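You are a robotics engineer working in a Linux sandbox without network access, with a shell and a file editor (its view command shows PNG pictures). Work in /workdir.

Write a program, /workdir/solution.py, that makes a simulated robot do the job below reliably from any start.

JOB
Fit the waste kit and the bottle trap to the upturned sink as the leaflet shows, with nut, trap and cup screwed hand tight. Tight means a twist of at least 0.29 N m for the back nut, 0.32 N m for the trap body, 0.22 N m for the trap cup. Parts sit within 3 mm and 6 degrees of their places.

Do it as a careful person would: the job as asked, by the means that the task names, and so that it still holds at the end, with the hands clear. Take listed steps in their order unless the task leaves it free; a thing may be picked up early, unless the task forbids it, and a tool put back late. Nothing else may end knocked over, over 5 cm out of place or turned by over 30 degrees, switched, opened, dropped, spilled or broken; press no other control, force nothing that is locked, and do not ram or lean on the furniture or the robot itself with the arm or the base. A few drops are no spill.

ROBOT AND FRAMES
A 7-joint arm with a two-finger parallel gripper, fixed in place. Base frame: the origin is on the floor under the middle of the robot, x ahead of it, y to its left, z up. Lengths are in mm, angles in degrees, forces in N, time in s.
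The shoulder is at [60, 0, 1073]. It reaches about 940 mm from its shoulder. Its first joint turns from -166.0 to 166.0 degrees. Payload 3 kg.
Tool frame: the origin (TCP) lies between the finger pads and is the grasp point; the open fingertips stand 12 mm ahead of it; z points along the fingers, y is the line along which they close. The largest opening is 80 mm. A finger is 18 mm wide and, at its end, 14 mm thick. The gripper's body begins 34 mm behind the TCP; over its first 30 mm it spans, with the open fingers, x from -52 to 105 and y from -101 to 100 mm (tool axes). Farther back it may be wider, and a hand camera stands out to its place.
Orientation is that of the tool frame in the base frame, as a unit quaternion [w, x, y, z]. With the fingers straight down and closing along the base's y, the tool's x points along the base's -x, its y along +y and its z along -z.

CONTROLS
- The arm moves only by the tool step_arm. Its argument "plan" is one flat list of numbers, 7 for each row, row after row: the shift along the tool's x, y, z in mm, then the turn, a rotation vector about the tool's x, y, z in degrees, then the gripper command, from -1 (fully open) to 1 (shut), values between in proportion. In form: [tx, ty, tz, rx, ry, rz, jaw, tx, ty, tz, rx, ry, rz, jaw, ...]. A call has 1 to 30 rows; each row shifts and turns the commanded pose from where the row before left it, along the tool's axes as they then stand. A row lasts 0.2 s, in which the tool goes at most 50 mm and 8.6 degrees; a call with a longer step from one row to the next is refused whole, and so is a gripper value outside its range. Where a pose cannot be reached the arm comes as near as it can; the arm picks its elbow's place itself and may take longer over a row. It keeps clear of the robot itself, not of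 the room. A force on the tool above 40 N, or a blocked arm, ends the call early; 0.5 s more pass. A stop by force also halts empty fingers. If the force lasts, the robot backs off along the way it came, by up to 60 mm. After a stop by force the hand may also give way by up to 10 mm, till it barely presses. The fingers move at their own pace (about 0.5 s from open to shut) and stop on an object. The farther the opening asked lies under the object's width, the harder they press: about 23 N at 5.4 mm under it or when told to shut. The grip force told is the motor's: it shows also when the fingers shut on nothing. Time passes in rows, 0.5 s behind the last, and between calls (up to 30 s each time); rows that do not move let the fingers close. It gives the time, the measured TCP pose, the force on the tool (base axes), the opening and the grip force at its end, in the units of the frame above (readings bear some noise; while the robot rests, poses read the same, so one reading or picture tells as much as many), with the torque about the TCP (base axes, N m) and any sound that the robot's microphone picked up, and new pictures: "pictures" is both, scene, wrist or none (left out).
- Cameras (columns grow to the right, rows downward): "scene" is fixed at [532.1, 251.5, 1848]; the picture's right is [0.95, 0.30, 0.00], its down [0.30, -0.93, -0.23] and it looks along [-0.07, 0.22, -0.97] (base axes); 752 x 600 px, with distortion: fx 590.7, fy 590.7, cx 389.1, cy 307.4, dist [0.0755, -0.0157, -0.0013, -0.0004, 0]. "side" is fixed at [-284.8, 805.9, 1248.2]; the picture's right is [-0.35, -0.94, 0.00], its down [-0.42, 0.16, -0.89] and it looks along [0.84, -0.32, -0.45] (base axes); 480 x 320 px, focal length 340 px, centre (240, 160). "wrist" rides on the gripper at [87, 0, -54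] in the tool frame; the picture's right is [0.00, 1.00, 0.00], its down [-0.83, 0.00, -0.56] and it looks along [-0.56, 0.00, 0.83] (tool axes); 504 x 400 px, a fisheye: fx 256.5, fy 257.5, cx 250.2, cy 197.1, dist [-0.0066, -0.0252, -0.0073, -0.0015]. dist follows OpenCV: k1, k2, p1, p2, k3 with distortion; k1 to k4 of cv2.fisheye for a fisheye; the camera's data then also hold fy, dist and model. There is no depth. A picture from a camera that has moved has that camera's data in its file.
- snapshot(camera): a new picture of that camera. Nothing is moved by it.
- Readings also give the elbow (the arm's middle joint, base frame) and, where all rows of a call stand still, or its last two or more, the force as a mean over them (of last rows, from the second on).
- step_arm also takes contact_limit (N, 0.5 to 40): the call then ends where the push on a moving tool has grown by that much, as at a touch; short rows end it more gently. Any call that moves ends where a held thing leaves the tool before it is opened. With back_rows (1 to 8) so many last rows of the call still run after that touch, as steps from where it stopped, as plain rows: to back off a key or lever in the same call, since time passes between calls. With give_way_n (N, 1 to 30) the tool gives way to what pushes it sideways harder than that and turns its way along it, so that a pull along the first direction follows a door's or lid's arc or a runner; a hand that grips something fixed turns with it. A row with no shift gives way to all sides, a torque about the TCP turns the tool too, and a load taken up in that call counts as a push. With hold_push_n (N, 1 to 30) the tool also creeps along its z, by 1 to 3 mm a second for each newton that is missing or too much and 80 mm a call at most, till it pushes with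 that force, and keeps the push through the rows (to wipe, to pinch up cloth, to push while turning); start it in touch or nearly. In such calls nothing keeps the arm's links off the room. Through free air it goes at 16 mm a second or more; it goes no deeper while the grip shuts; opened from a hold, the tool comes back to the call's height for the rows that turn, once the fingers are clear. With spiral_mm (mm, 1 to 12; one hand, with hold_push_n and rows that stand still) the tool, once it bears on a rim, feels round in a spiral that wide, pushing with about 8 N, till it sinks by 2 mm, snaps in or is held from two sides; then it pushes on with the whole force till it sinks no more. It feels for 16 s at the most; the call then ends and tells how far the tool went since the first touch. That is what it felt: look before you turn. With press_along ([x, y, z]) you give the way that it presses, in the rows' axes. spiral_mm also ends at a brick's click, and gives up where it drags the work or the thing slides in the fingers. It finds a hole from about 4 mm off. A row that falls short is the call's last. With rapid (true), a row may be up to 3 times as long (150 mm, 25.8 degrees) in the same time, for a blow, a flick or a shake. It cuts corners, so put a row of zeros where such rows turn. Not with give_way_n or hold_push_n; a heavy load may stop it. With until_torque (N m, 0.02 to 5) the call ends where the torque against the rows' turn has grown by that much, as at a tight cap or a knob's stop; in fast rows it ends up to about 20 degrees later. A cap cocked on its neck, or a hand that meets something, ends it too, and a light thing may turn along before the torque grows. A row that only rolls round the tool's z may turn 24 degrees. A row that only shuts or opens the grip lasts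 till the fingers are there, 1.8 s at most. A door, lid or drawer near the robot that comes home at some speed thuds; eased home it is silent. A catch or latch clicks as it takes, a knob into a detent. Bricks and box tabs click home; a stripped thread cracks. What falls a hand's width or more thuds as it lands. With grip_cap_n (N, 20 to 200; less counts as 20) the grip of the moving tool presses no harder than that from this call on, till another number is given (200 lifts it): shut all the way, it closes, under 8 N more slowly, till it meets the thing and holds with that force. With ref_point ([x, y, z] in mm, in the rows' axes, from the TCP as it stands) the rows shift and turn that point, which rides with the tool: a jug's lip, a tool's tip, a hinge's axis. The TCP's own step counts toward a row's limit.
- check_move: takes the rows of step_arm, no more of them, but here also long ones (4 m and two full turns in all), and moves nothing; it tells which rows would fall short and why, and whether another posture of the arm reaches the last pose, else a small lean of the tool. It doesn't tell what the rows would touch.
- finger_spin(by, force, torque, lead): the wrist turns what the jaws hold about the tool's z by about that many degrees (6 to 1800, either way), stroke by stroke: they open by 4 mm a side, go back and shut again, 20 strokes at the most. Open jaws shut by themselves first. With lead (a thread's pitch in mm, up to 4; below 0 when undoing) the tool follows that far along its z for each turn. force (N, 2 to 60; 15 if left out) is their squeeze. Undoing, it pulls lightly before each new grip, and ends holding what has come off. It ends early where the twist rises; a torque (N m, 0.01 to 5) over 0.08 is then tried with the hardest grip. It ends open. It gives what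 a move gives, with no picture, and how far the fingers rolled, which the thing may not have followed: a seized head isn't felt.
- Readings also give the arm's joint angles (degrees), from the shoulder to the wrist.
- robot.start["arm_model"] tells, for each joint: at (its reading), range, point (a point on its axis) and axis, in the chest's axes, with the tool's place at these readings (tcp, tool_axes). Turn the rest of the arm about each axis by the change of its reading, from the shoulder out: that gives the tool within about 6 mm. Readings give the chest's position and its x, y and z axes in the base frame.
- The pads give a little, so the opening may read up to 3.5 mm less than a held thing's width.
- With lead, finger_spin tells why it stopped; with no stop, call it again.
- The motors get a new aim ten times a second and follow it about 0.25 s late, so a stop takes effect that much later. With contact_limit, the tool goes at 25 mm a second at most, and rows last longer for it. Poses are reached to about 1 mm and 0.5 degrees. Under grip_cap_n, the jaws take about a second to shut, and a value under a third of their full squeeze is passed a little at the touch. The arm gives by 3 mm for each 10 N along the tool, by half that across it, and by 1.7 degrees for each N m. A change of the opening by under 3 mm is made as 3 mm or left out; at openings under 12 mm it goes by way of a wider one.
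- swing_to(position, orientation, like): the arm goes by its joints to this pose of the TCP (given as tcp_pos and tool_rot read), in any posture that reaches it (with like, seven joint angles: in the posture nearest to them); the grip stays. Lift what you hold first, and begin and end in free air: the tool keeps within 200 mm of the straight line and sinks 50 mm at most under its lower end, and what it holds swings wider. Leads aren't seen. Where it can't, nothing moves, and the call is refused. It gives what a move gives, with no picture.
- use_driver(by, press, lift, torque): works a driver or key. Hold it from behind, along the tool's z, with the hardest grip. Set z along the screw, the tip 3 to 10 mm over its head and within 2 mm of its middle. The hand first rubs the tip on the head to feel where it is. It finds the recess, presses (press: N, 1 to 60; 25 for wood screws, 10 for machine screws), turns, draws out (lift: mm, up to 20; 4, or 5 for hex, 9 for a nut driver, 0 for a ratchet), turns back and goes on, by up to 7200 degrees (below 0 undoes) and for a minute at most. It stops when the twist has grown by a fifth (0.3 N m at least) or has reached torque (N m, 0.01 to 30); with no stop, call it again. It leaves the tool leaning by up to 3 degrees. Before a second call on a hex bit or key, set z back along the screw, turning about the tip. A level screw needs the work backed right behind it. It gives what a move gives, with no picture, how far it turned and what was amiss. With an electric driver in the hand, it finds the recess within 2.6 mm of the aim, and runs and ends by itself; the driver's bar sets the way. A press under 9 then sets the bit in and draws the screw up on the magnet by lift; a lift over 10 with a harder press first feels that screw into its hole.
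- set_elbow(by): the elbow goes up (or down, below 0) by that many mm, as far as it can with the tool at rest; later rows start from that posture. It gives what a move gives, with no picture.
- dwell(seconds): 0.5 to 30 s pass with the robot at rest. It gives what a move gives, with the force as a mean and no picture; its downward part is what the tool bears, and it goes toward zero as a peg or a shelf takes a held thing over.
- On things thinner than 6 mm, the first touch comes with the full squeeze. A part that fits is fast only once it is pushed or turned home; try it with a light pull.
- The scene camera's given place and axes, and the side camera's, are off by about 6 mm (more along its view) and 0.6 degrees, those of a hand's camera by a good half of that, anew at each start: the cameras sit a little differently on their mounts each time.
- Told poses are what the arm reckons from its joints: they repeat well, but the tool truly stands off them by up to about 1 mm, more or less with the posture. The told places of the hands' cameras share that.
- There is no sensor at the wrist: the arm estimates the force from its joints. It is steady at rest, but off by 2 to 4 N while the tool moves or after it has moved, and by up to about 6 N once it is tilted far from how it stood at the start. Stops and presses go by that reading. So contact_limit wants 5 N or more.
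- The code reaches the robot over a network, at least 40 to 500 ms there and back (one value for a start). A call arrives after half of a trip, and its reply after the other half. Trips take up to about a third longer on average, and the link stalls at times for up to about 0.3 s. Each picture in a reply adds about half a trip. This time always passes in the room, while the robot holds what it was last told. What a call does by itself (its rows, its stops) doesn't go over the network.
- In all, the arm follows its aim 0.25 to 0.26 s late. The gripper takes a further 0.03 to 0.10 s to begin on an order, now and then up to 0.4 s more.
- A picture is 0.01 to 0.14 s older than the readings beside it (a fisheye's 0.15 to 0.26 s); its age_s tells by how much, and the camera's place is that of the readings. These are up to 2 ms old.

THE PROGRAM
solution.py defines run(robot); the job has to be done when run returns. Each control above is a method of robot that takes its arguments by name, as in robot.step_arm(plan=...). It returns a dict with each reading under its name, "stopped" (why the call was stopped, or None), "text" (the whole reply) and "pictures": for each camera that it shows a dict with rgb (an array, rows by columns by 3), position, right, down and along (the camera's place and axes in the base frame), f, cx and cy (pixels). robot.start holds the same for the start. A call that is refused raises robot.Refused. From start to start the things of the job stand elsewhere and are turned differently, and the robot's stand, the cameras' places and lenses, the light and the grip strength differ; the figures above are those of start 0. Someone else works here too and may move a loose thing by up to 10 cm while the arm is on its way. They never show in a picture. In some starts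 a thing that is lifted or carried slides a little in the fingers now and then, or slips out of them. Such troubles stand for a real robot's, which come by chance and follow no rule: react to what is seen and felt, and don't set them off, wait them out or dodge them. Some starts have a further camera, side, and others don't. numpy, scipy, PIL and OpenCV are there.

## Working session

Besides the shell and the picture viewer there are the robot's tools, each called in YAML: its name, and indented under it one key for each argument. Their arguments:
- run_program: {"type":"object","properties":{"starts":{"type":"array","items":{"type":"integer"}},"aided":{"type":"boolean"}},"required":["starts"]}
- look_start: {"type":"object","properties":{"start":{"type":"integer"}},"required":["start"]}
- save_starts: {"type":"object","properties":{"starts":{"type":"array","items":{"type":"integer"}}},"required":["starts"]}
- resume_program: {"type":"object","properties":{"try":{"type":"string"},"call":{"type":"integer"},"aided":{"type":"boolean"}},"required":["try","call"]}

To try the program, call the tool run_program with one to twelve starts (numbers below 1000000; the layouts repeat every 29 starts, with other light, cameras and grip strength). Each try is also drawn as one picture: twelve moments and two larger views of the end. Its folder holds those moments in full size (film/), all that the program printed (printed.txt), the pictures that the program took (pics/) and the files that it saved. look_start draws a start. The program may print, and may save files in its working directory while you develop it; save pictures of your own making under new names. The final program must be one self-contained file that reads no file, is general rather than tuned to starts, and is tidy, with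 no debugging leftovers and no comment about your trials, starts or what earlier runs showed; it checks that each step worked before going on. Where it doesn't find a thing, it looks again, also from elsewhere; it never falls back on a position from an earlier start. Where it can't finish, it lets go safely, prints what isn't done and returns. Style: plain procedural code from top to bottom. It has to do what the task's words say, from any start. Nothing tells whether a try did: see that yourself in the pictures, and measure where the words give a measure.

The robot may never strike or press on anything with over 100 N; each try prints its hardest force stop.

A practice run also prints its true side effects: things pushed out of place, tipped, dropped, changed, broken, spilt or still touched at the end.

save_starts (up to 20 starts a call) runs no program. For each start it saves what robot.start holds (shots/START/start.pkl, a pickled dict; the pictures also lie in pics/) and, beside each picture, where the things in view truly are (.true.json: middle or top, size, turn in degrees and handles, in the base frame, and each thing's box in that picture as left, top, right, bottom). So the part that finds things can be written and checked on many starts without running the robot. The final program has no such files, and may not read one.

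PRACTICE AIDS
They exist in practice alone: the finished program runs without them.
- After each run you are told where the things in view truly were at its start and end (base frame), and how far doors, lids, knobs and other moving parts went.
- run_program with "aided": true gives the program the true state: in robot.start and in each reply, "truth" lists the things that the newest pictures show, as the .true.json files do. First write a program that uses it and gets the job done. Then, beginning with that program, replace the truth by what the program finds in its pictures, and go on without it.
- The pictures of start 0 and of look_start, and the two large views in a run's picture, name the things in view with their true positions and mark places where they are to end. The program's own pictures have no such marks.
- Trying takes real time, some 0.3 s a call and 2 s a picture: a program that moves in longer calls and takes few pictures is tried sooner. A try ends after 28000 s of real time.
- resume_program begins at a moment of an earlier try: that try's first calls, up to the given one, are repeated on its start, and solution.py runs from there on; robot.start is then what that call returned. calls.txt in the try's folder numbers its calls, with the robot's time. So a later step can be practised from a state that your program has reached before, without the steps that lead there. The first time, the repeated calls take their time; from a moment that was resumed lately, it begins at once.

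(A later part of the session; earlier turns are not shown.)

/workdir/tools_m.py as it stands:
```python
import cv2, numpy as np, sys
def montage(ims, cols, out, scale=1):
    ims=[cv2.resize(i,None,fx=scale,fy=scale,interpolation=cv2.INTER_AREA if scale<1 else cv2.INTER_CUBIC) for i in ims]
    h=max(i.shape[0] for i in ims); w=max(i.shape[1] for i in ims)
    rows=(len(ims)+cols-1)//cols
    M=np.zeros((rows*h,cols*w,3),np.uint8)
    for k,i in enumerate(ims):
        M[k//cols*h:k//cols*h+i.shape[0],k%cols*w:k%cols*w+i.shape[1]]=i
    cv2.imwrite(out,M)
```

```bash
cd /workdir && cat src/p4*; cat dev/hooks.py dev/q.py dev/scan.sh mk.sh
```

```text
# ---------------------------------------------------------------- finding the things

SCENE_SLACK = [5, 5, 8, 0.6, 0.6, 0.6]  # how far the cameras may sit off their told poses
WRIST_SLACK = [4, 4, 4, 0.4, 0.4, 0.4]


def look(name='wrist'):
    reply = step([np.zeros(6)], pictures=name)
    return view_of(reply['pictures'][name], (S['tool'], S['opening']) if name == 'wrist' else None)


def near_side():
    """The side of the table that the arm is turned to: left (1) or right (-1)."""
    return 1 if S['reply']['joint angles'][0] > 40 else -1


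def park(side):
    """Swings the arm off the table, to its left (1) or right (-1)."""
    travel(shift(*S['points'][0][:2], 1150) @ turn('z', 40 + 75 * side) @ shift(430) @ turn('z', 180) @ DOWN)


def look_from_above(side):
    park(side)
    return look('scene')


def look_around(target, count, name=None, least=140):
    """Points the hand's camera at the target from so many sides. Gives the pictures: none if it cannot get there."""
    ways = np.array([(side, slant, least + more) for side in range(0, 360, 15) for slant in (0, 15, 30)
                     for more in (0, 30, 60, 100, 140)])
    poses = np.array([shift(*target) @ turn('z', side) @ turn('y', slant) @ DOWN
                      @ shift(0.56 * distance - 87, 0, 54 - 0.83 * distance) for side, slant, distance in ways])
    Q, margin = postures(poses)
    sight = target + np.linspace(0.3, 1, 8)[:, None] * (apply(poses, np.array([[87, 0, -54]])) - target)
    cost = ways[:, 1] / 15 + ways[:, 2] / 60 + lack(gaps(sight, solids(name)).min(1), 25) / 6
    cost[(margin < 5) | (clearance(poses, Q, 80, solids()) < 20) | (poses[:, 2, 3] < SINK_TOP + 15)] = np.inf
    views = []
    while len(views) < count and cost.min() < np.inf:
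        i = (cost + np.abs(Q - S['reply']['joint angles']).max(1) / 120).argmin()
        travel(poses[i])
        views.append(look())
        cost += 4 * np.maximum(0, np.cos(np.radians(ways[:, 0] - ways[i, 0])))
    return views


def find_flat(shape, poses, v, area, half, pitch, gap, slack):
    """The best fit of a large shape in the scene picture."""
    found = search(shape, poses, v, area, half, pitch, gap=2 * gap, count=12)
    return best(fit(shape, T, [v], slack, gap=gap) for _, T in found)


def find_bench(v):
    """Finds the sink, the board and the leaflet in the scene picture. Tells whether all three are clear in it."""
    eye, along = v['told'][:3, 3], v['told'][:3, 2]
    middle, level = shift(*eye + along * (SINK_TOP - eye[2]) / along[2]), (9, 9, 0.1, 0.01, 0.01, 2)
    S.pop('sink', None)
    sink = find_flat(SINK, circuit(3), v, middle, (350, 350), 3, 4, level)[1]
    poses = [shift(z=BOARD - SINK_TOP) @ turn('z', a) for a in np.arange(-9, 10, 1.5)]
    board = find_flat(PLANK, poses, v, sink @ shift(0, -30), (60, 25), 4, 10, level)[1]
    a, S['board'] = fit(PLANK, board, [v], (30, 30, 0.1, 0.01, 0.01, 5), mount=SCENE_SLACK, gap=10)
    b, S['sink'] = find_flat(SINK, [turn('z', a) for a in range(-3, 4)], v, sink, (40, 40), 3, 4, level)
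    poses = [shift(z=TABLE - BOARD) @ turn('z', a) @ turn('x', b) for a in range(-36, 37, 2) for b in (59, 62)]
    c, S['leaflet'] = find_flat(SHEET, poses, v, S['board'] @ shift(0, 270), (250, 130), 5, 6, (9, 9, 0.1, 2, 2, 2))
    S['fixtures'] = fixtures()
    return min(a, b, c) > 0.4


def stack():
    """The tail with the parts fitted so far, as one shape in the sink's frame."""
    return TAIL + [piece for name, T in S['fitted'].items() for piece in moved(SHAPE[name], T)]


def calibrate(views, scene):
    """Finds the tail in the hand's pictures, and with it how both cameras sit on their mounts."""
    shape = stack()
    rough = [search(shape, [EYE], v, S['sink'], (30, 30), 1, gap=3)[0][1] for v in views]
    seen = [fit(shape, T, [v], (3, 3, 6, 0.1, 0.1, 0.01))[1] for T, v in zip(rough, views)]
    A = np.vstack([np.c_[np.eye(3)[:, :2], -v['told'][:3, :3]] for v in views])
    x = np.linalg.lstsq(A, np.concatenate([T[:3, 3] - [0, 0, SINK_TOP] for T in seen]), rcond=None)[0]
    S['off']['wrist'][:3] = x[2:]
    sink = frame(S['sink'][:3, :3], [*x[:2], SINK_TOP])
    share, sink = fit(shape + PAD, sink, views, (3, 3, 0.2, 0.01, 0.01, 1), (5, 4, 3, 2, 2, 1.5), mount=WRIST_SLACK)
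    for key in ('board', 'leaflet', 'sink'):
        S[key] = sink @ inv(S['sink']) @ S[key]
    S['fixtures'] = fixtures()
    bench = moved(PLANK, S['board']) + moved(SINK, S['sink'])
    fit(bench, EYE, [scene], [0.001] * 6, FAR, mount=SCENE_SLACK, gap=6)
    return share > 0.5


def rests(name, pace):
    """The ways in which a part lies on a level top, at headings so many degrees apart."""
    r, z = np.array(SHAPE[name][0][1]).T
    ways = [shift(z=z.max())]
    if name in (BODY, CUP):
        ways.append(shift(z=z.max()) @ DOWN)
    if name in (TUBE, CUP):
        ways.append(shift(z=r.max()) @ turn('x', 90))
    if name == BODY:
        ways += [shift(z=29) @ turn('y', 7) @ turn('x', a) for a in (86.5, -86.5)]
    return np.array([Z @ T for T in ways for Z in circuit(pace if name in KEYED or lean(T) > 1 else 360)])


def tumbles(name, roll):
    """Poses of all kinds in which a part touches a level top, as when it leans on something."""
    ways = [turn('y', tilt) @ Z for tilt in range(25, 180 if name in (BODY, CUP) else 90, 25)
            for Z in circuit(roll if name in KEYED else 360)]
    return np.array([shift(z=-apply(T, hull(name))[:, 2].min()) @ Z @ T for T in ways for Z in circuit(30)])


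def judge(name, T, views, slack, others, reaches=FAR):
    """Fits a part to the pictures. Gives how well its outline and colour are borne out there, and its pose."""
    share, T = fit(SHAPE[name], T, views, slack, reaches, others)
    alike = [0]
    for v in views:
        W = apply(T, skin(SHAPE[name], apply(inv(T), camera(v)[:3, 3]), 4))
        if len(W):
            alike += list(sample(likeness(v, name), project(v, W)[None])[0][unhidden(v, W, others)])
    sunk = gaps(apply(T, hull(name)), S['fixtures'][:1]).min() < -4
    return share * np.mean(alike) ** 0.5 * (0.5 if sunk else 1), T


def best_fit(name, starts, views, others):
    """The best fit of a part from any of the starts, also with those tipped and turned."""
    jolts = [EYE] + [turn(axis, a) for axis in 'xy' for a in (-20, 20)]
    T = best(judge(name, T @ jolt, views, (6, 6, 6, 12, 12, 8), others) for T in starts for jolt in jolts)[1]
    jolts = [turn(axis, a) for axis in 'xy' for a in (-8, 8)] + circuit(15 if name in KEYED else 360)
    return best(judge(name, T @ jolt, views, (4, 4, 4, 8, 8, 8), others, NEAR) for jolt in jolts)


def neighbours(name, T):
    """The other things that stand near enough to hide some of this part."""
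    things = [(SHAPE[other], U) for other, U in S['at'].items() if other != name] + [(TAIL, S['sink'])]
    return [(shape, U) for shape, U in things if apart(T, U)[0] < 150]


def vacant(name, T):
    """Whether no other thing takes up that place."""
    twin = any(apart(T, U)[0] < 8 for other, U in S['at'].items() if other != name)
    return not twin and gaps(T[None, :3, 3] + [0, 0, 5], solids(name))[0] > 0


def borne(name, T):
    """Whether a loose part can rest so: in touch with something, not sunk into the board. A ring on edge must lean."""
    P = apply(T, hull(name))
    props = P[P[:, 2] > T[2, 3] - 3] if name in RINGS and lean(T) > 35 else P
    return gaps(props, solids(name)).min() < 3 and gaps(P, S['fixtures'][:2]).min() > -3


def unexplained(v, name):
    """The picture, with the part's colour struck out where the tail and the other known parts are."""
    alike = likeness(v, name).copy()
    tail = apply(S['sink'], np.vstack([circle(23, z, 8)[0] for z in (7, 67)]))
    for P in [tail] + [apply(T, hull(other)) for other, T in S['at'].items() if other != name]:
        cv2.fillConvexPoly(alike, cv2.convexHull(project(v, P).astype(np.int32)), 0)
    return {**v, name: alike}


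def candidates(name, v, poses):
    """The likeliest places of a part in a picture of the whole bench: on the table, the board or the sink."""
    v = unexplained(v, name)
    found = (search(SHAPE[name], poses, v, S['board'] @ shift(0, 50, -3), (620, 250), 2.5, name, gap=5, count=60)
             + search(SHAPE[name], poses, v, S['sink'], (130, 70), 2.5, name, gap=5))
    places = []
    for score, T in sorted(found, key=lambda f: -f[0]):
        if score > 0.3 and vacant(name, T) and all(apart(T, U)[0] > 40 for U in places):
            places.append(T)
    return places[:4]


def overviews():
    """New pictures of the bench: from the fixed camera, then from the hand's at one place after another."""
    S['scene'] = look_from_above(near_side())
    yield S['scene']
    for spot in (0, 30, 100), (-300, 0, 0), (300, 0, 0), (0, 200, 0):
        yield from look_around(apply(S['board'], np.array(spot)), 1, least=300)


def guesses(name):
    """Where a part may be: where it was seen last, then what the new pictures suggest."""
    yield from [S['at'][name]] if name in S['at'] else candidates(name, S['scene'], rests(name, 15))
    for v in overviews():
        S['at'].pop(name, None)
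        yield from candidates(name, v, rests(name, 15))
        yield from candidates(name, v, tumbles(name, 90))


def measure(name, guess, views):
    """Fits a loose part near the guess. Gives the fit's quality, less where nothing bears the part, and its pose."""
    others = neighbours(name, guess)
    floor = SINK_TOP if guess[2, 3] > SINK_TOP else BOARD + (4 if name in RINGS else -3)
    area = frame(S['board'][:3, :3], [*guess[:2, 3], floor])
    fits = []
    for poses, v in ((rests(name, 15), views[0]), *((tumbles(name, 30), v) for v in views)):
        starts = [T for _, T in search(SHAPE[name], poses, unexplained(v, name), area, (30, 30), 1.5, name, gap=4)]
        quality, T = best_fit(name, starts + [guess], views, others)
        if lean(T) < 7:
            level = shift(*T[:3, 3]) @ turn('z', heading(T if name in KEYED else area)) @ (EYE if T[2, 2] > 0 else DOWN)
            T = fit(SHAPE[name], level, views, (3, 3, 3, 0.01, 0.01, 3), (4, 3, 2, 1.5), others)[1]
        fits.append((quality * (1 if borne(name, T) else 0.65) * vacant(name, T), T))
        if fits[-1][0] > 0.55:
            break
    return best(fits)


def locate(name):
    """Finds a loose part and measures its pose from close by. One that is not found is struck off the known ones."""
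    fits, tried = [(0, None)], []
    for guess in guesses(name):
        views = sum(apart(guess, T)[0] < 25 for T in tried) < 2 and look_around(guess[:3, 3], 2, name)
        if views:
            tried.append(guess)
            fits.append(measure(name, guess, views))
        if fits[-1][0] > 0.55:
            break
    quality, T = best(fits)
    if quality > 0.43:
        S['at'][name] = T


def find_sink():
    """Finds the bench in a picture from above, and the sink's tail on it from close by."""
    for side in (near_side(), -near_side()):
        S['scene'], S['off'] = look_from_above(side), {'wrist': np.zeros(6), 'scene': np.zeros(6)}
        views = find_bench(S['scene']) and look_around(S['sink'][:3, 3] + [0, 0, 45], 4)
        if views and calibrate(views, S['scene']):
            return
    raise RuntimeError('the sink is not to be found')


# ================= dev hooks =================
import pickle as _pk, time as _tm, traceback as _tb, copy as _cp
np.set_printoptions(suppress=True, linewidth=220, precision=1)
_L = {'n': 0, 'truth': {}, 'depth': 0, 'calls': 0}
def _log(*a):
    with open('log.txt', 'a') as f: print(f"{S['reply']['t'] if 'reply' in S else 0:6.0f} c{_L['calls']:<4d}" + ' ' * _L['depth'], *a, file=f)
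def _ps(T):
    return 'None' if T is None else f"{T[:3, 3].round(1)} h{heading(T):.1f} l{np.degrees(np.arccos(np.clip(T[2, 2], -1, 1))):.1f}"
def _tr(n):
    t = _L['truth'].get(n)
    return f"TRUE {t['centre']} y{t['yaw']} t{t['tilt']}" if t else ''
def _er(n, T):
    t = _L['truth'].get(n)
    if not t or T is None: return ''
    c = apply(T, np.array([{COLLAR: 17.4, BODY: 15.3}.get(n, 0), 0, 0]))
    return f"err {(c - t['centre']).round(1)} y{t['yaw']} t{t['tilt']}"
_note = note
def note(r):
    _L['calls'] += 1
    for t in r.get('truth') or []: _L['truth'][t['name']] = t
    out = _note(r)
    if r.get('stopped') and 'as much as was asked' not in r['stopped'] and 'torque asked' not in r['stopped']: _log('  STOP', r['stopped'][:70], S['tool'][:3, 3], 'F', r['wrist_force'])
    snd = [l for l in r.get('text', '').split('\n') if 'sound' in l or 'heard' in l]
    if snd: _log('  SOUND', snd)
    return out
_look = look
def look(name='wrist'):
    v = _look(name); _L['n'] += 1
    d = {k: x for k, x in v.items() if k not in ('img', 'log', 'rgb')}
    d['png'] = cv2.imencode('.png', v['rgb'])[1]
    d['truth'] = S['reply'].get('truth')
    d['S'] = {k: x for k, x in S.items() if k not in ('robot', 'reply', 'scene')}
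    d['joints'] = S['reply']['joint angles']
    _pk.dump(d, open(f"v{_L['n']:03d}.pkl", 'wb'))
    return v
def _wrap(fn, after):
    f = globals()[fn]
    def w(*a, **k):
        _L['depth'] += 1
        try: r = f(*a, **k)
        except Exception as e:
            _L['depth'] -= 1; _log(f'!! {fn} {a[0] if a and isinstance(a[0], str) else ""}: {type(e).__name__} {e}'[:200], 'q', _L.get('q'), 'w', S['opening'], f"v{_L['n']}"); raise
        _L['depth'] -= 1
        if after:
            m = after(r, *a, **k)
            if m is not None: _log(fn, m, f"v{_L['n']}")
        return r
    globals()[fn] = w
_best = best
def best(fits):
    r = _best(fits); _L['q'] = round(float(r[0]), 2); return r
_judge = judge
def judge(*a, **k):
    r = _judge(*a, **k); _L['q'] = round(float(r[0]), 2); return r
_fit = fit
def fit(*a, **k):
    r = _fit(*a, **k); _L['share'] = round(float(r[0]), 2); return r
def _desc(r, name, **k):
    if r is None: return f'{name} NO GRASP {k}'
    T, g, P = r; W = T @ g; Q, m = postures(W[None])
    s = f"{name} tilt{np.degrees(np.arccos(np.clip(-g[2, 2], -1, 1))):.0f} lean{lean(W):.0f} m{m[0]:.0f} room{clearance(W[None], Q, gape(name), solids(name))[0]:.1f} z{g[2, 3]:.0f}"
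    if P is not None: s += f" -> {(inv(S['board']) @ P)[:2, 3].round()} {'up' if P[2, 2] > .9 else 'LYING' if abs(P[2, 2]) < .9 else 'DOWN'} lean{lean(P @ g):.0f}"
    return s
_wrap('calibrate', lambda r, *a: f"{r} {_ps(S['sink'])} {S['off']['wrist']}")
_wrap('locate', lambda r, n: f"{n} q{_L['q']} {_ps(S['at'].get(n))} {_er(n, S['at'].get(n))}")
_wrap('plan', _desc)
_wrap('check_grip', lambda r: f"s{r[1]:.2f} w{S['opening']} {_ps(S['grip'])} {_er(S['held'], load())}")
_wrap('take', None)
_wrap('put_down', lambda r, g: f"{_ps(S['tool'])}")
_wrap('find_stack', lambda r, *a: f"s{_L['share']} {_ps(S['sink'])} {_tr('upturned sink')}")
_wrap('creep', lambda r, g, *a: f"left {r:.1f} " + (f"part {_ps(on_sink(load()))}" if S['held'] else ''))
_wrap('spin', lambda r, *a: f"{a} {r} {[l for l in S['reply']['text'].split(chr(10)) if 'roll' in l]} {on_sink(S['tool'])[:3, 3]} w{S['opening']} j{np.round(S['reply']['joint angles'])}")
_wrap('inspect', lambda r, n: f"{n} q{_L['q']} {_ps(r)} {_tr(n)}")
_wrap('recover', lambda r: '')
_wrap('lift_off', lambda r: f'{r} {_tr("upturned sink")}')
_wrap('mend', lambda r, n, T: n)
_wrap('travel', None)
_wrap('come_down', lambda r, *a: f"{a} left {r:.1f} {_ps(on_sink(S['tool']))}")
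_wrap('press', lambda r, *a, **k: f"{a} {k} part {_ps(on_sink(load()))} F{S['reply']['wrist_force']} w{S['opening']} {[l for l in S['reply']['text'].split(chr(10)) if 'touch' in l or 'spiral' in l]}")
_wrap('rise', lambda r, n: f"{on_sink(S['tool'])[:3, 3]}")
_wrap('let_go', lambda r: f"{on_sink(S['tool'])[:3, 3]} F{S['reply']['wrist_force']}")
_wrap('install', lambda r, n: f'=== {n} DONE cpu {_tm.process_time():.0f}')
_run = run
def run(robot):
    try: _run(robot)
    except Exception:
        _log(_tb.format_exc()); print(_tb.format_exc()[-600:])
    _log('END', list(S['fitted']))
_wrap('unwind', lambda r,T: f"{np.round(S['reply']['joint angles'])} {S['reply']['stopped']}")
_follow = follow
def follow(*a, **k):
    r = _follow(*a, **k)
    if r == SHORT: _log('  short', np.round(S['reply']['joint angles']), _ps(S['tool']), '->', _ps(a[0][-1]))
    return r
import sys,pickle,glob,json,time,os
sys.path.insert(0,'/workdir')
from tools_m import montage
for f in ('p1','p2','p3','p4','p5','p6'):
    exec(compile(open(f'/workdir/src/{f}.py').read(),f,'exec'))
np.set_printoptions(suppress=True, linewidth=200, precision=2)
def lv(run,n,state=True):
    d=pickle.load(open(glob.glob(f'/workdir/runs/{run}*/v{n:03d}.pkl')[0],'rb'))
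    d['rgb']=cv2.imdecode(d.pop('png'),1)
    v=view_of(d,d['hand'])
    if state:
        S.clear(); S.update(d['S']); S['reply']={'joint angles':d['joints']}
        if 'leaflet' in S and 'sink' in S: S['fixtures']=fixtures()
    v['truth']={t['name']:t for t in d.get('truth') or []}
    return v
def draw(im,v,shape,T,col,sc=1,gap=2,others=()):
    P,D=outline(shape,apply(inv(T),camera(v)[:3,3]),gap); W=apply(T,P); W=W[unhidden(v,W,others)]
    if len(W)==0: return
    for x,y in (project(v,W)+.5)*sc-.5: 
        if 0<=x<im.shape[1]-1 and 0<=y<im.shape[0]-1: im[int(round(y)),int(round(x))]=col
def pic(v,sc=1,txt=None):
    im=cv2.resize(v['rgb'][:,:,::-1].copy(),None,fx=sc,fy=sc,interpolation=cv2.INTER_CUBIC)
    if txt: cv2.putText(im,str(txt),(5,18),0,0.55,(0,255,255),2)
    return im
def ps(T): return 'None' if T is None else f"{T[:3, 3].round(1)} h{heading(T):.1f} l{np.degrees(np.arccos(np.clip(T[2, 2], -1, 1))):.1f}"
def err(n,T,t):
    return (apply(T,np.array([{COLLAR:17.4,BODY:15.3}.get(n,0),0,0]))-t['centre']).round(1)
#!/bin/sh
# summary of a batch: retries, stops, mends, spirals, low qualities
for d in /workdir/runs/$1_start*; do
python - $d <<'P'
import sys,re
d=sys.argv[1]; L=open(d+'/log.txt').read().split('\n'); out=[]
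for l in L:
    s=l[13:].strip()
    if s.startswith('!! ') and not re.match(r'!! (take|travel|install)',s): out.append(s[:70])
    elif s.startswith('!! take'): out.append(s[3:90].replace('RuntimeError',''))
    elif s.startswith('STOP') and 'come off' not in s: out.append(s[:60])
    elif s.startswith('SOUND') and 'nothing' not in s: out.append(s[:70])
    elif s.startswith('mend'): out.append(s[:16])
    elif s.startswith('press') and 'spiral_mm' in s: out.append('spiral')
    elif s.startswith('lift_off') or 'NO GRASP' in s: out.append(s[:24])
    m=re.match(r'(locate|inspect) (.*) q([\d.]+) (\S+)',s)
    if m and float(m.group(3))<0.5 and m.group(4)!='None': out.append(f'low {m.group(1)} {m.group(2)} {m.group(3)}')
    m=re.match(r'check_grip s(\S+).*err \[(.*)\]',s)
    if m and max(abs(float(x)) for x in m.group(2).split())>3.5: out.append('griperr '+m.group(2))
print(d[-3:],L[-2][:7].strip(),'|',' | '.join(out)[:900])
P
done
#!/bin/sh
cd /workdir
cat src/p1.py src/p2.py src/p3.py src/p4.py src/p5.py src/p6.py > solution.py
[ "$1" = final ] || cat dev/hooks.py >> solution.py
[ -n "$2" ] && cat $2 >> solution.py
python -m pyflakes solution.py 2>/dev/null | grep -v redefinition; python -c "compile(open('solution.py').read(),'s','exec')"; wc -l solution.py
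```

```bash
cd /workdir && ls runs/052_start249 | head -30; cut -c1-220 runs/052_start249/log.txt | head -150
```

```text
calls.txt
film
film.png
log.txt
pics
printed.txt
solution.py
v001.pkl
v002.pkl
v003.pkl
v004.pkl
v005.pkl
v006.pkl
v007.pkl
v008.pkl
v009.pkl
v010.pkl
v011.pkl
v012.pkl
v013.pkl
v014.pkl
v015.pkl
v016.pkl
v017.pkl
v018.pkl
v019.pkl
v020.pkl
v021.pkl
v022.pkl
v023.pkl
    38 c15   calibrate True [495.6 438.  852. ] h-45.3 l0.0 [ 0.7  1.6  0.5  0.1 -0.   0. ] v5
    54 c20    locate rubber seal q0.87 [255.  551.3 761.4] h-45.0 l0.0 err [ 0.  -0.7 -0.6] y-45.0 t0 v7
    92 c31    locate overflow collar q0.56 [807.9 490.1 805.6] h-12.4 l58.3 err [ 630.6 -278.1   35.9] y111.0 t15 v11
   114 c35    locate slip washer q0.85 [325.7 621.9 761.6] h-45.0 l0.0 err [ 0.7 -0.1 -0.4] y-45.0 t0 v13
   125 c39    locate back nut q0.81 [229.6 460.7 759.1] h-45.0 l0.0 err [ 0.6 -0.3  0.1] y151.0 t0 v15
   178 c47    locate trap body q0.7 [698.1  42.2 781.8] h-24.7 l85.7 err [ 0.1 -0.8  0.5] y-24.0 t86 v19
   194 c51    locate dip tube q0.92 [660.  129.  789.3] h-45.0 l0.0 err [ 0.  -0.   0.3] y99.0 t0 v21
   203 c55    locate cup seal q0.8 [615.8 190.6 761.4] h-45.0 l0.0 err [ 0.8 -0.4 -0.6] y-45.0 t0 v23
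   214 c59    locate trap cup q0.63 [436.1 254.2 777.4] h-45.0 l0.0 err [ 0.1 -0.8  0.4] y-170.0 t0 v25
   214 c59    plan rubber seal tilt0 lean0 m47 room4.2 z7 v25
   230 c65     creep left 0.0  v26
   234 c68     check_grip s0.79 w6.5 [-0.1 26.8  6.9] h89.9 l179.7 err [-0.3 -0.3 -0.7] y-46.0 t0 v27
   244 c71    check_grip s0.73 w6.5 [-0.1 26.8  6.9] h89.9 l179.7 err [ 0.  -0.2 -0.7] y-166.0 t0 v28
   244 c71    find_stack s0.64 [495.4 438.4 852. ] h-45.3 l0.0 TRUE [497.0, 436.0, 835.0] y-45.0 t0 v28
   247 c73    check_grip s0.84 w6.5 [-0.1 26.8  6.9] h89.9 l179.7 err [ 0.4 -0.3 -1.2] y-166.0 t0 v29
   252 c78    let_go [13.9 22.7 81. ] F[-0.9, 1.1, 0.0] v29
   253 c79    rise [13.1 23.2 96.9] v29
   272 c87     find_stack s0.8 [495.7 438.2 852.1] h-45.5 l0.0 TRUE [497.0, 436.0, 835.0] y-45.0 t0 v32
   272 c87    inspect rubber seal q0.87 [-0.4  0.3  7.1] h0.0 l1.6 TRUE [495.0, 439.0, 861.0] y-163.0 t0 v32
   272 c87   install === rubber seal DONE cpu 73 v32
   272 c87    plan overflow collar NO GRASP {} v32
   272 c87    plan overflow collar NO GRASP {'least': -3} v32
   284 c89    recover  v32
   301 c97     find_stack s0.81 [495.7 438.  852. ] h-45.3 l0.0 TRUE [497.0, 436.0, 835.0] y-45.0 t0 v35
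   301 c97    inspect overflow collar q0.87 None TRUE [192.0, 765.0, 761.0] y111.0 t15 v35
   313 c103   locate overflow collar q0.55 [808.6 463.2 771.4] h159.3 l62.4 err [ 600.6 -295.8   13.4] y111.0 t15 v37
   330 c107   locate slip washer q0.83 [325.9 622.  761.9] h-45.0 l0.0 err [ 0.9 -0.  -0.1] y-45.0 t0 v39
   340 c111   locate back nut q0.75 [229.7 460.9 758.9] h-45.0 l0.0 err [ 0.7 -0.1 -0.1] y151.0 t0 v41
   358 c117   locate trap body q0.77 [697.9  42.2 781.6] h-24.5 l86.1 err [ 0.1 -0.8  0.5] y-24.0 t86 v43
   372 c121   locate dip tube q0.94 [659.9 129.  789.3] h-45.0 l0.0 err [-0.1 -0.   0.3] y99.0 t0 v45
   382 c125   locate cup seal q0.81 [615.7 190.4 761.9] h-45.0 l0.0 err [ 0.7 -0.6 -0.1] y-45.0 t0 v47
   392 c129   locate trap cup q0.66 [435.9 254.5 777.4] h-45.0 l0.0 err [-0.1 -0.5  0.4] y-170.0 t0 v49
   392 c129   plan overflow collar NO GRASP {} v49
   392 c129   plan overflow collar NO GRASP {'least': -3} v49
   405 c131   recover  v49
   420 c137    find_stack s0.8 [495.7 438.  852. ] h-45.3 l0.0 TRUE [497.0, 436.0, 835.0] y-45.0 t0 v52
   420 c137   inspect overflow collar q0.66 None TRUE [192.0, 765.0, 761.0] y111.0 t15 v52
   430 c141   locate overflow collar q0.56 [801.9 459.7 777.6] h7.8 l44.0 err [ 625.4 -303.2    9. ] y111.0 t15 v54
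   451 c145   locate slip washer q0.81 [325.8 622.  762.1] h-45.0 l0.0 err [ 0.8 -0.   0.1] y-45.0 t0 v56
   462 c149   locate back nut q0.81 [229.5 460.6 759.2] h-45.0 l0.0 err [ 0.5 -0.4  0.2] y151.0 t0 v58
   479 c155   locate trap body q0.73 [697.8  41.9 782.3] h-24.4 l86.1 err [-0.1 -1.   0.9] y-24.0 t86 v60
   494 c159   locate dip tube q0.94 [660.1 128.6 789.4] h-45.0 l0.0 err [ 0.1 -0.4  0.4] y99.0 t0 v62
   504 c163   locate cup seal q0.82 [615.5 190.2 762.6] h-45.0 l0.0 err [ 0.5 -0.8  0.6] y-45.0 t0 v64
   516 c169   locate trap cup q0.64 [436.  254.4 777.5] h-45.0 l0.0 err [ 0.  -0.6  0.5] y-170.0 t0 v66
   516 c169   plan overflow collar NO GRASP {} v66
   516 c169   plan overflow collar NO GRASP {'least': -3} v66
   528 c171   recover  v66
   545 c179    find_stack s0.81 [495.7 438.1 852. ] h-45.3 l0.0 TRUE [497.0, 436.0, 835.0] y-45.0 t0 v69
   545 c179   inspect overflow collar q0.64 None TRUE [192.0, 765.0, 761.0] y111.0 t15 v69
   557 c184   locate overflow collar q0.65 [800.2 462.6 777.5] h-5.9 l47.6 err [ 623.7 -304.     8.8] y111.0 t15 v71
   574 c189   locate slip washer q0.84 [325.7 622.1 761.5] h-45.0 l0.0 err [ 0.7  0.1 -0.5] y-45.0 t0 v73
   584 c193   locate back nut q0.76 [229.6 461.1 759. ] h-45.0 l0.0 err [0.6 0.1 0. ] y151.0 t0 v75
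   602 c199   locate trap body q0.74 [698.1  42.4 781.5] h-24.5 l85.6 err [ 0.2 -0.6  0.3] y-24.0 t86 v77
   616 c203   locate dip tube q0.93 [660.  128.9 789.4] h-45.0 l0.0 err [ 0.  -0.1  0.4] y99.0 t0 v79
   626 c207   locate cup seal q0.86 [615.5 190.3 761.9] h-45.0 l0.0 err [ 0.5 -0.7 -0.1] y-45.0 t0 v81
   635 c211   locate trap cup q0.63 [436.1 254.2 777.6] h-45.0 l0.0 err [ 0.1 -0.8  0.6] y-170.0 t0 v83
   635 c211   plan overflow collar NO GRASP {} v83
   635 c211   plan overflow collar NO GRASP {'least': -3} v83
   647 c213   recover  v83
   663 c219    find_stack s0.81 [495.6 438.  852. ] h-45.3 l0.0 TRUE [497.0, 436.0, 835.0] y-45.0 t0 v86
   663 c219   inspect overflow collar q0.63 None TRUE [192.0, 765.0, 761.0] y111.0 t15 v86
   673 c223   locate overflow collar q0.57 [799.9 459.7 780.6] h-4.4 l47.9 err [ 623.2 -306.5   11.5] y111.0 t15 v88
   688 c227   locate slip washer q0.84 [325.7 622.4 761.3] h-45.0 l0.0 err [ 0.7  0.4 -0.7] y-45.0 t0 v90
   698 c231   locate back nut q0.76 [229.6 461.  758.8] h-45.0 l0.0 err [ 0.6 -0.  -0.2] y151.0 t0 v92
   716 c237   locate trap body q0.72 [698.1  42.2 781.7] h-24.6 l85.7 err [ 0.1 -0.7  0.5] y-24.0 t86 v94
   729 c241   locate dip tube q0.93 [659.9 128.9 789.3] h-45.0 l0.0 err [-0.1 -0.1  0.3] y99.0 t0 v96
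   739 c245   locate cup seal q0.86 [615.5 190.7 761.6] h-45.0 l0.0 err [ 0.5 -0.3 -0.4] y-45.0 t0 v98
   749 c249   locate trap cup q0.62 [436.  254.5 777.7] h-45.0 l0.0 err [ 0.  -0.5  0.7] y-170.0 t0 v100
   749 c249   plan overflow collar NO GRASP {} v100
   749 c249   plan overflow collar NO GRASP {'least': -3} v100
   761 c251   recover  v100
   776 c257    find_stack s0.84 [495.6 438.1 852. ] h-45.4 l0.0 TRUE [497.0, 436.0, 835.0] y-45.0 t0 v103
   776 c257   inspect overflow collar q0.62 None TRUE [192.0, 765.0, 761.0] y111.0 t15 v103
   786 c261   locate overflow collar q0.65 [800.6 456.8 782.5] h-1.3 l47.9 err [ 623.6 -308.5   12.8] y111.0 t15 v105
   803 c267   locate slip washer q0.87 [325.6 622.1 761.5] h-45.0 l0.0 err [ 0.6  0.1 -0.5] y-45.0 t0 v107
   814 c271   locate back nut q0.77 [229.6 460.9 758.9] h-45.0 l0.0 err [ 0.6 -0.1 -0.1] y151.0 t0 v109
   831 c277   locate trap body q0.7 [697.9  42.1 781.7] h-24.7 l86.1 err [-0.1 -0.9  0.5] y-24.0 t86 v111
   846 c281   locate dip tube q0.92 [660.1 129.1 789.3] h-45.0 l0.0 err [0.1 0.1 0.3] y99.0 t0 v113
   855 c285   locate cup seal q0.83 [615.5 190.8 761.2] h-45.0 l0.0 err [ 0.5 -0.2 -0.8] y-45.0 t0 v115
   865 c289   locate trap cup q0.68 [436.1 254.6 777.5] h-45.0 l0.0 err [ 0.1 -0.4  0.5] y-170.0 t0 v117
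   865 c289   plan overflow collar NO GRASP {} v117
   865 c289   plan overflow collar NO GRASP {'least': -3} v117
   878 c291   recover  v117
   893 c297    find_stack s0.81 [495.7 438.  852. ] h-45.3 l0.0 TRUE [497.0, 436.0, 835.0] y-45.0 t0 v120
   893 c297   inspect overflow collar q0.68 None TRUE [192.0, 765.0, 761.0] y111.0 t15 v120
   904 c301   locate overflow collar q0.61 [792.7 462.5 776.5] h-18.7 l53.8 err [ 616.3 -307.7    9.9] y111.0 t15 v122
   923 c306   locate slip washer q0.88 [325.9 622.2 761.7] h-45.0 l0.0 err [ 0.9  0.2 -0.3] y-45.0 t0 v124
   934 c310   locate back nut q0.76 [229.5 461.1 758.9] h-45.0 l0.0 err [ 0.5  0.1 -0.1] y151.0 t0 v126
   952 c316   locate trap body q0.72 [698.   42.2 781.9] h-24.7 l85.9 err [ 0.1 -0.8  0.6] y-24.0 t86 v128
   965 c320   locate dip tube q0.93 [660.  129.1 789.4] h-45.0 l0.0 err [0.  0.1 0.4] y99.0 t0 v130
   975 c324   locate cup seal q0.83 [615.5 190.3 761.9] h-45.0 l0.0 err [ 0.5 -0.7 -0.1] y-45.0 t0 v132
   985 c328   locate trap cup q0.65 [436.  254.6 777.5] h-45.0 l0.0 err [-0.  -0.4  0.5] y-170.0 t0 v134
   985 c328   plan overflow collar NO GRASP {} v134
   985 c328   plan overflow collar NO GRASP {'least': -3} v134
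   998 c330   recover  v134
  1013 c336    find_stack s0.82 [495.8 438.1 852. ] h-45.3 l0.0 TRUE [497.0, 436.0, 835.0] y-45.0 t0 v137
  1013 c336   inspect overflow collar q0.65 None TRUE [192.0, 765.0, 761.0] y111.0 t15 v137
  1023 c340   locate overflow collar q0.68 [790.8 461.5 774.6] h-17.3 l46.3 err [ 614.8 -308.5    8.9] y111.0 t15 v139
  1039 c345   locate slip washer q0.87 [325.8 622.4 761.5] h-45.0 l0.0 err [ 0.8  0.4 -0.5] y-45.0 t0 v141
  1049 c349   locate back nut q0.84 [229.4 460.7 759.1] h-45.0 l0.0 err [ 0.4 -0.3  0.1] y151.0 t0 v143
  1067 c355   locate trap body q0.76 [697.9  41.9 781.8] h-24.3 l86.2 err [ 0.  -1.1  0.6] y-24.0 t86 v145
  1081 c359   locate dip tube q0.93 [660.2 128.8 789.5] h-45.0 l0.0 err [ 0.2 -0.2  0.5] y99.0 t0 v147
  1090 c363   locate cup seal q0.84 [615.5 190.2 762.6] h-45.0 l0.0 err [ 0.5 -0.8  0.6] y-45.0 t0 v149
  1101 c367   locate trap cup q0.69 [436.1 254.  778. ] h-45.0 l0.0 err [ 0.1 -1.   1. ] y-170.0 t0 v151
  1101 c367   plan overflow collar NO GRASP {} v151
  1101 c367   plan overflow collar NO GRASP {'least': -3} v151
  1113 c369   recover  v151
  1132 c376    find_stack s0.82 [495.8 438.1 852. ] h-45.4 l0.0 TRUE [497.0, 436.0, 835.0] y-45.0 t0 v154
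  1132 c376   inspect overflow collar q0.69 None TRUE [192.0, 765.0, 761.0] y111.0 t15 v154
  1144 c381   locate overflow collar q0.64 [792.3 459.1 779.6] h-15.7 l52.6 err [ 615.9 -310.3   12.3] y111.0 t15 v156
  1161 c386   locate slip washer q0.89 [325.9 622.3 761.4] h-45.0 l0.0 err [ 0.9  0.3 -0.6] y-45.0 t0 v158
  1171 c390   locate back nut q0.79 [229.7 460.7 759.4] h-45.0 l0.0 err [ 0.7 -0.3  0.4] y151.0 t0 v160
  1188 c396   locate trap body q0.77 [698.1  42.2 781.8] h-24.3 l86.3 err [ 0.2 -0.7  0.5] y-24.0 t86 v162
  1202 c400   locate dip tube q0.91 [660.1 128.9 789.5] h-45.0 l0.0 err [ 0.1 -0.1  0.5] y99.0 t0 v164
  1212 c404   locate cup seal q0.82 [615.5 190.  762.7] h-45.0 l0.0 err [ 0.5 -1.   0.7] y-45.0 t0 v166
  1222 c408   locate trap cup q0.71 [436.2 254.  777.9] h-45.0 l0.0 err [ 0.2 -1.   0.9] y-170.0 t0 v168
  1222 c408   plan overflow collar NO GRASP {} v168
  1222 c408   plan overflow collar NO GRASP {'least': -3} v168
  1234 c410   recover  v168
  1254 c418    find_stack s0.8 [495.6 438.1 852. ] h-45.3 l0.0 TRUE [497.0, 436.0, 835.0] y-45.0 t0 v171
  1254 c418   inspect overflow collar q0.71 None TRUE [192.0, 765.0, 761.0] y111.0 t15 v171
  1266 c423   locate overflow collar q0.66 [790.8 458.5 779.1] h-14.8 l49.1 err [ 614.6 -310.7   12.1] y111.0 t15 v173
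  1284 c429   locate slip washer q0.88 [325.5 622.4 761.3] h-45.0 l0.0 err [ 0.5  0.4 -0.7] y-45.0 t0 v175
  1294 c433   locate back nut q0.76 [229.5 461.  758.8] h-45.0 l0.0 err [ 0.5 -0.  -0.2] y151.0 t0 v177
  1312 c439   locate trap body q0.73 [697.9  42.4 781.4] h-24.8 l86.3 err [ 0.  -0.7  0.3] y-24.0 t86 v179
  1326 c443   locate dip tube q0.97 [660.1 128.8 789.4] h-45.0 l0.0 err [ 0.1 -0.2  0.4] y99.0 t0 v181
  1337 c448   locate cup seal q0.85 [615.5 190.3 761.9] h-45.0 l0.0 err [ 0.5 -0.7 -0.1] y-45.0 t0 v183
  1348 c453   locate trap cup q0.7 [436.  253.9 777.8] h-45.0 l0.0 err [-0.  -1.1  0.8] y-170.0 t0 v185
  1348 c453   plan overflow collar NO GRASP {} v185
  1348 c453   plan overflow collar NO GRASP {'least': -3} v185
  1360 c455   recover  v185
  1374 c461    find_stack s0.79 [495.6 438.1 852. ] h-45.4 l0.0 TRUE [497.0, 436.0, 835.0] y-45.0 t0 v188
  1374 c461   inspect overflow collar q0.7 None TRUE [192.0, 765.0, 761.0] y111.0 t15 v188
  1423 c473   locate overflow collar q0.75 [199.3 748.6 765.1] h111.0 l15.3 err [ 1.2 -0.6 -0.1] y111.0 t15 v193
  1435 c477   locate slip washer q0.88 [325.6 622.4 761.2] h-45.0 l0.0 err [ 0.6  0.4 -0.8] y-45.0 t0 v195
  1445 c481   locate back nut q0.77 [229.5 460.9 758.9] h-45.0 l0.0 err [ 0.5 -0.1 -0.1] y151.0 t0 v197
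  1464 c488   locate trap body q0.7 [697.8  42.2 781.7] h-24.7 l86.2 err [-0.1 -0.8  0.7] y-24.0 t86 v199
  1478 c492   locate dip tube q0.95 [660.3 128.9 789.5] h-45.0 l0.0 err [ 0.3 -0.1  0.5] y99.0 t0 v201
  1488 c496   locate cup seal q0.85 [615.4 190.2 761.7] h-45.0 l0.0 err [ 0.4 -0.8 -0.3] y-45.0 t0 v203
  1498 c500   locate trap cup q0.63 [436.1 254.4 777.8] h-45.0 l0.0 err [ 0.1 -0.6  0.8] y-170.0 t0 v205
  1498 c500   plan overflow collar tilt8 lean12 m25 room9.4 z7 v205
  1515 c506    creep left 0.0  v206
  1519 c509    check_grip s0.62 w59.7 [-1.5  0.2  8.1] h-29.6 l171.7 err [ 0.9 -1.4 -0.3] y111.0 t15 v207
  1533 c513   check_grip s0.70 w59.7 [-0.9  0.   8.1] h-30.2 l171.5 err [ 0.3  1.3 -0.9] y-45.0 t1 v208
  1533 c513   find_stack s0.63 [495.2 438.4 852. ] h-45.4 l0.0 TRUE [497.0, 436.0, 835.0] y-45.0 t0 v208
  1536 c515   check_grip s0.56 w59.7 [-0.5  0.1  7.8] h-31.6 l171.8 err [ 0.4  0.6 -0.9] y-46.0 t1 v209
  1542 c517   creep left 0.0 part [-0.2 -0.7 30.7] h0.1 l0.3 v209
  1542 c518   let_go [-0.6 -0.5 39. ] F[0.5, -0.5, 0.7] v209
  1544 c519   rise [-0.7 -0.1 96.7] v209
  1564 c528    find_stack s0.8 [495.6 438.  852. ] h-45.3 l0.0 TRUE [497.0, 436.0, 835.0] y-45.0 t0 v212
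```

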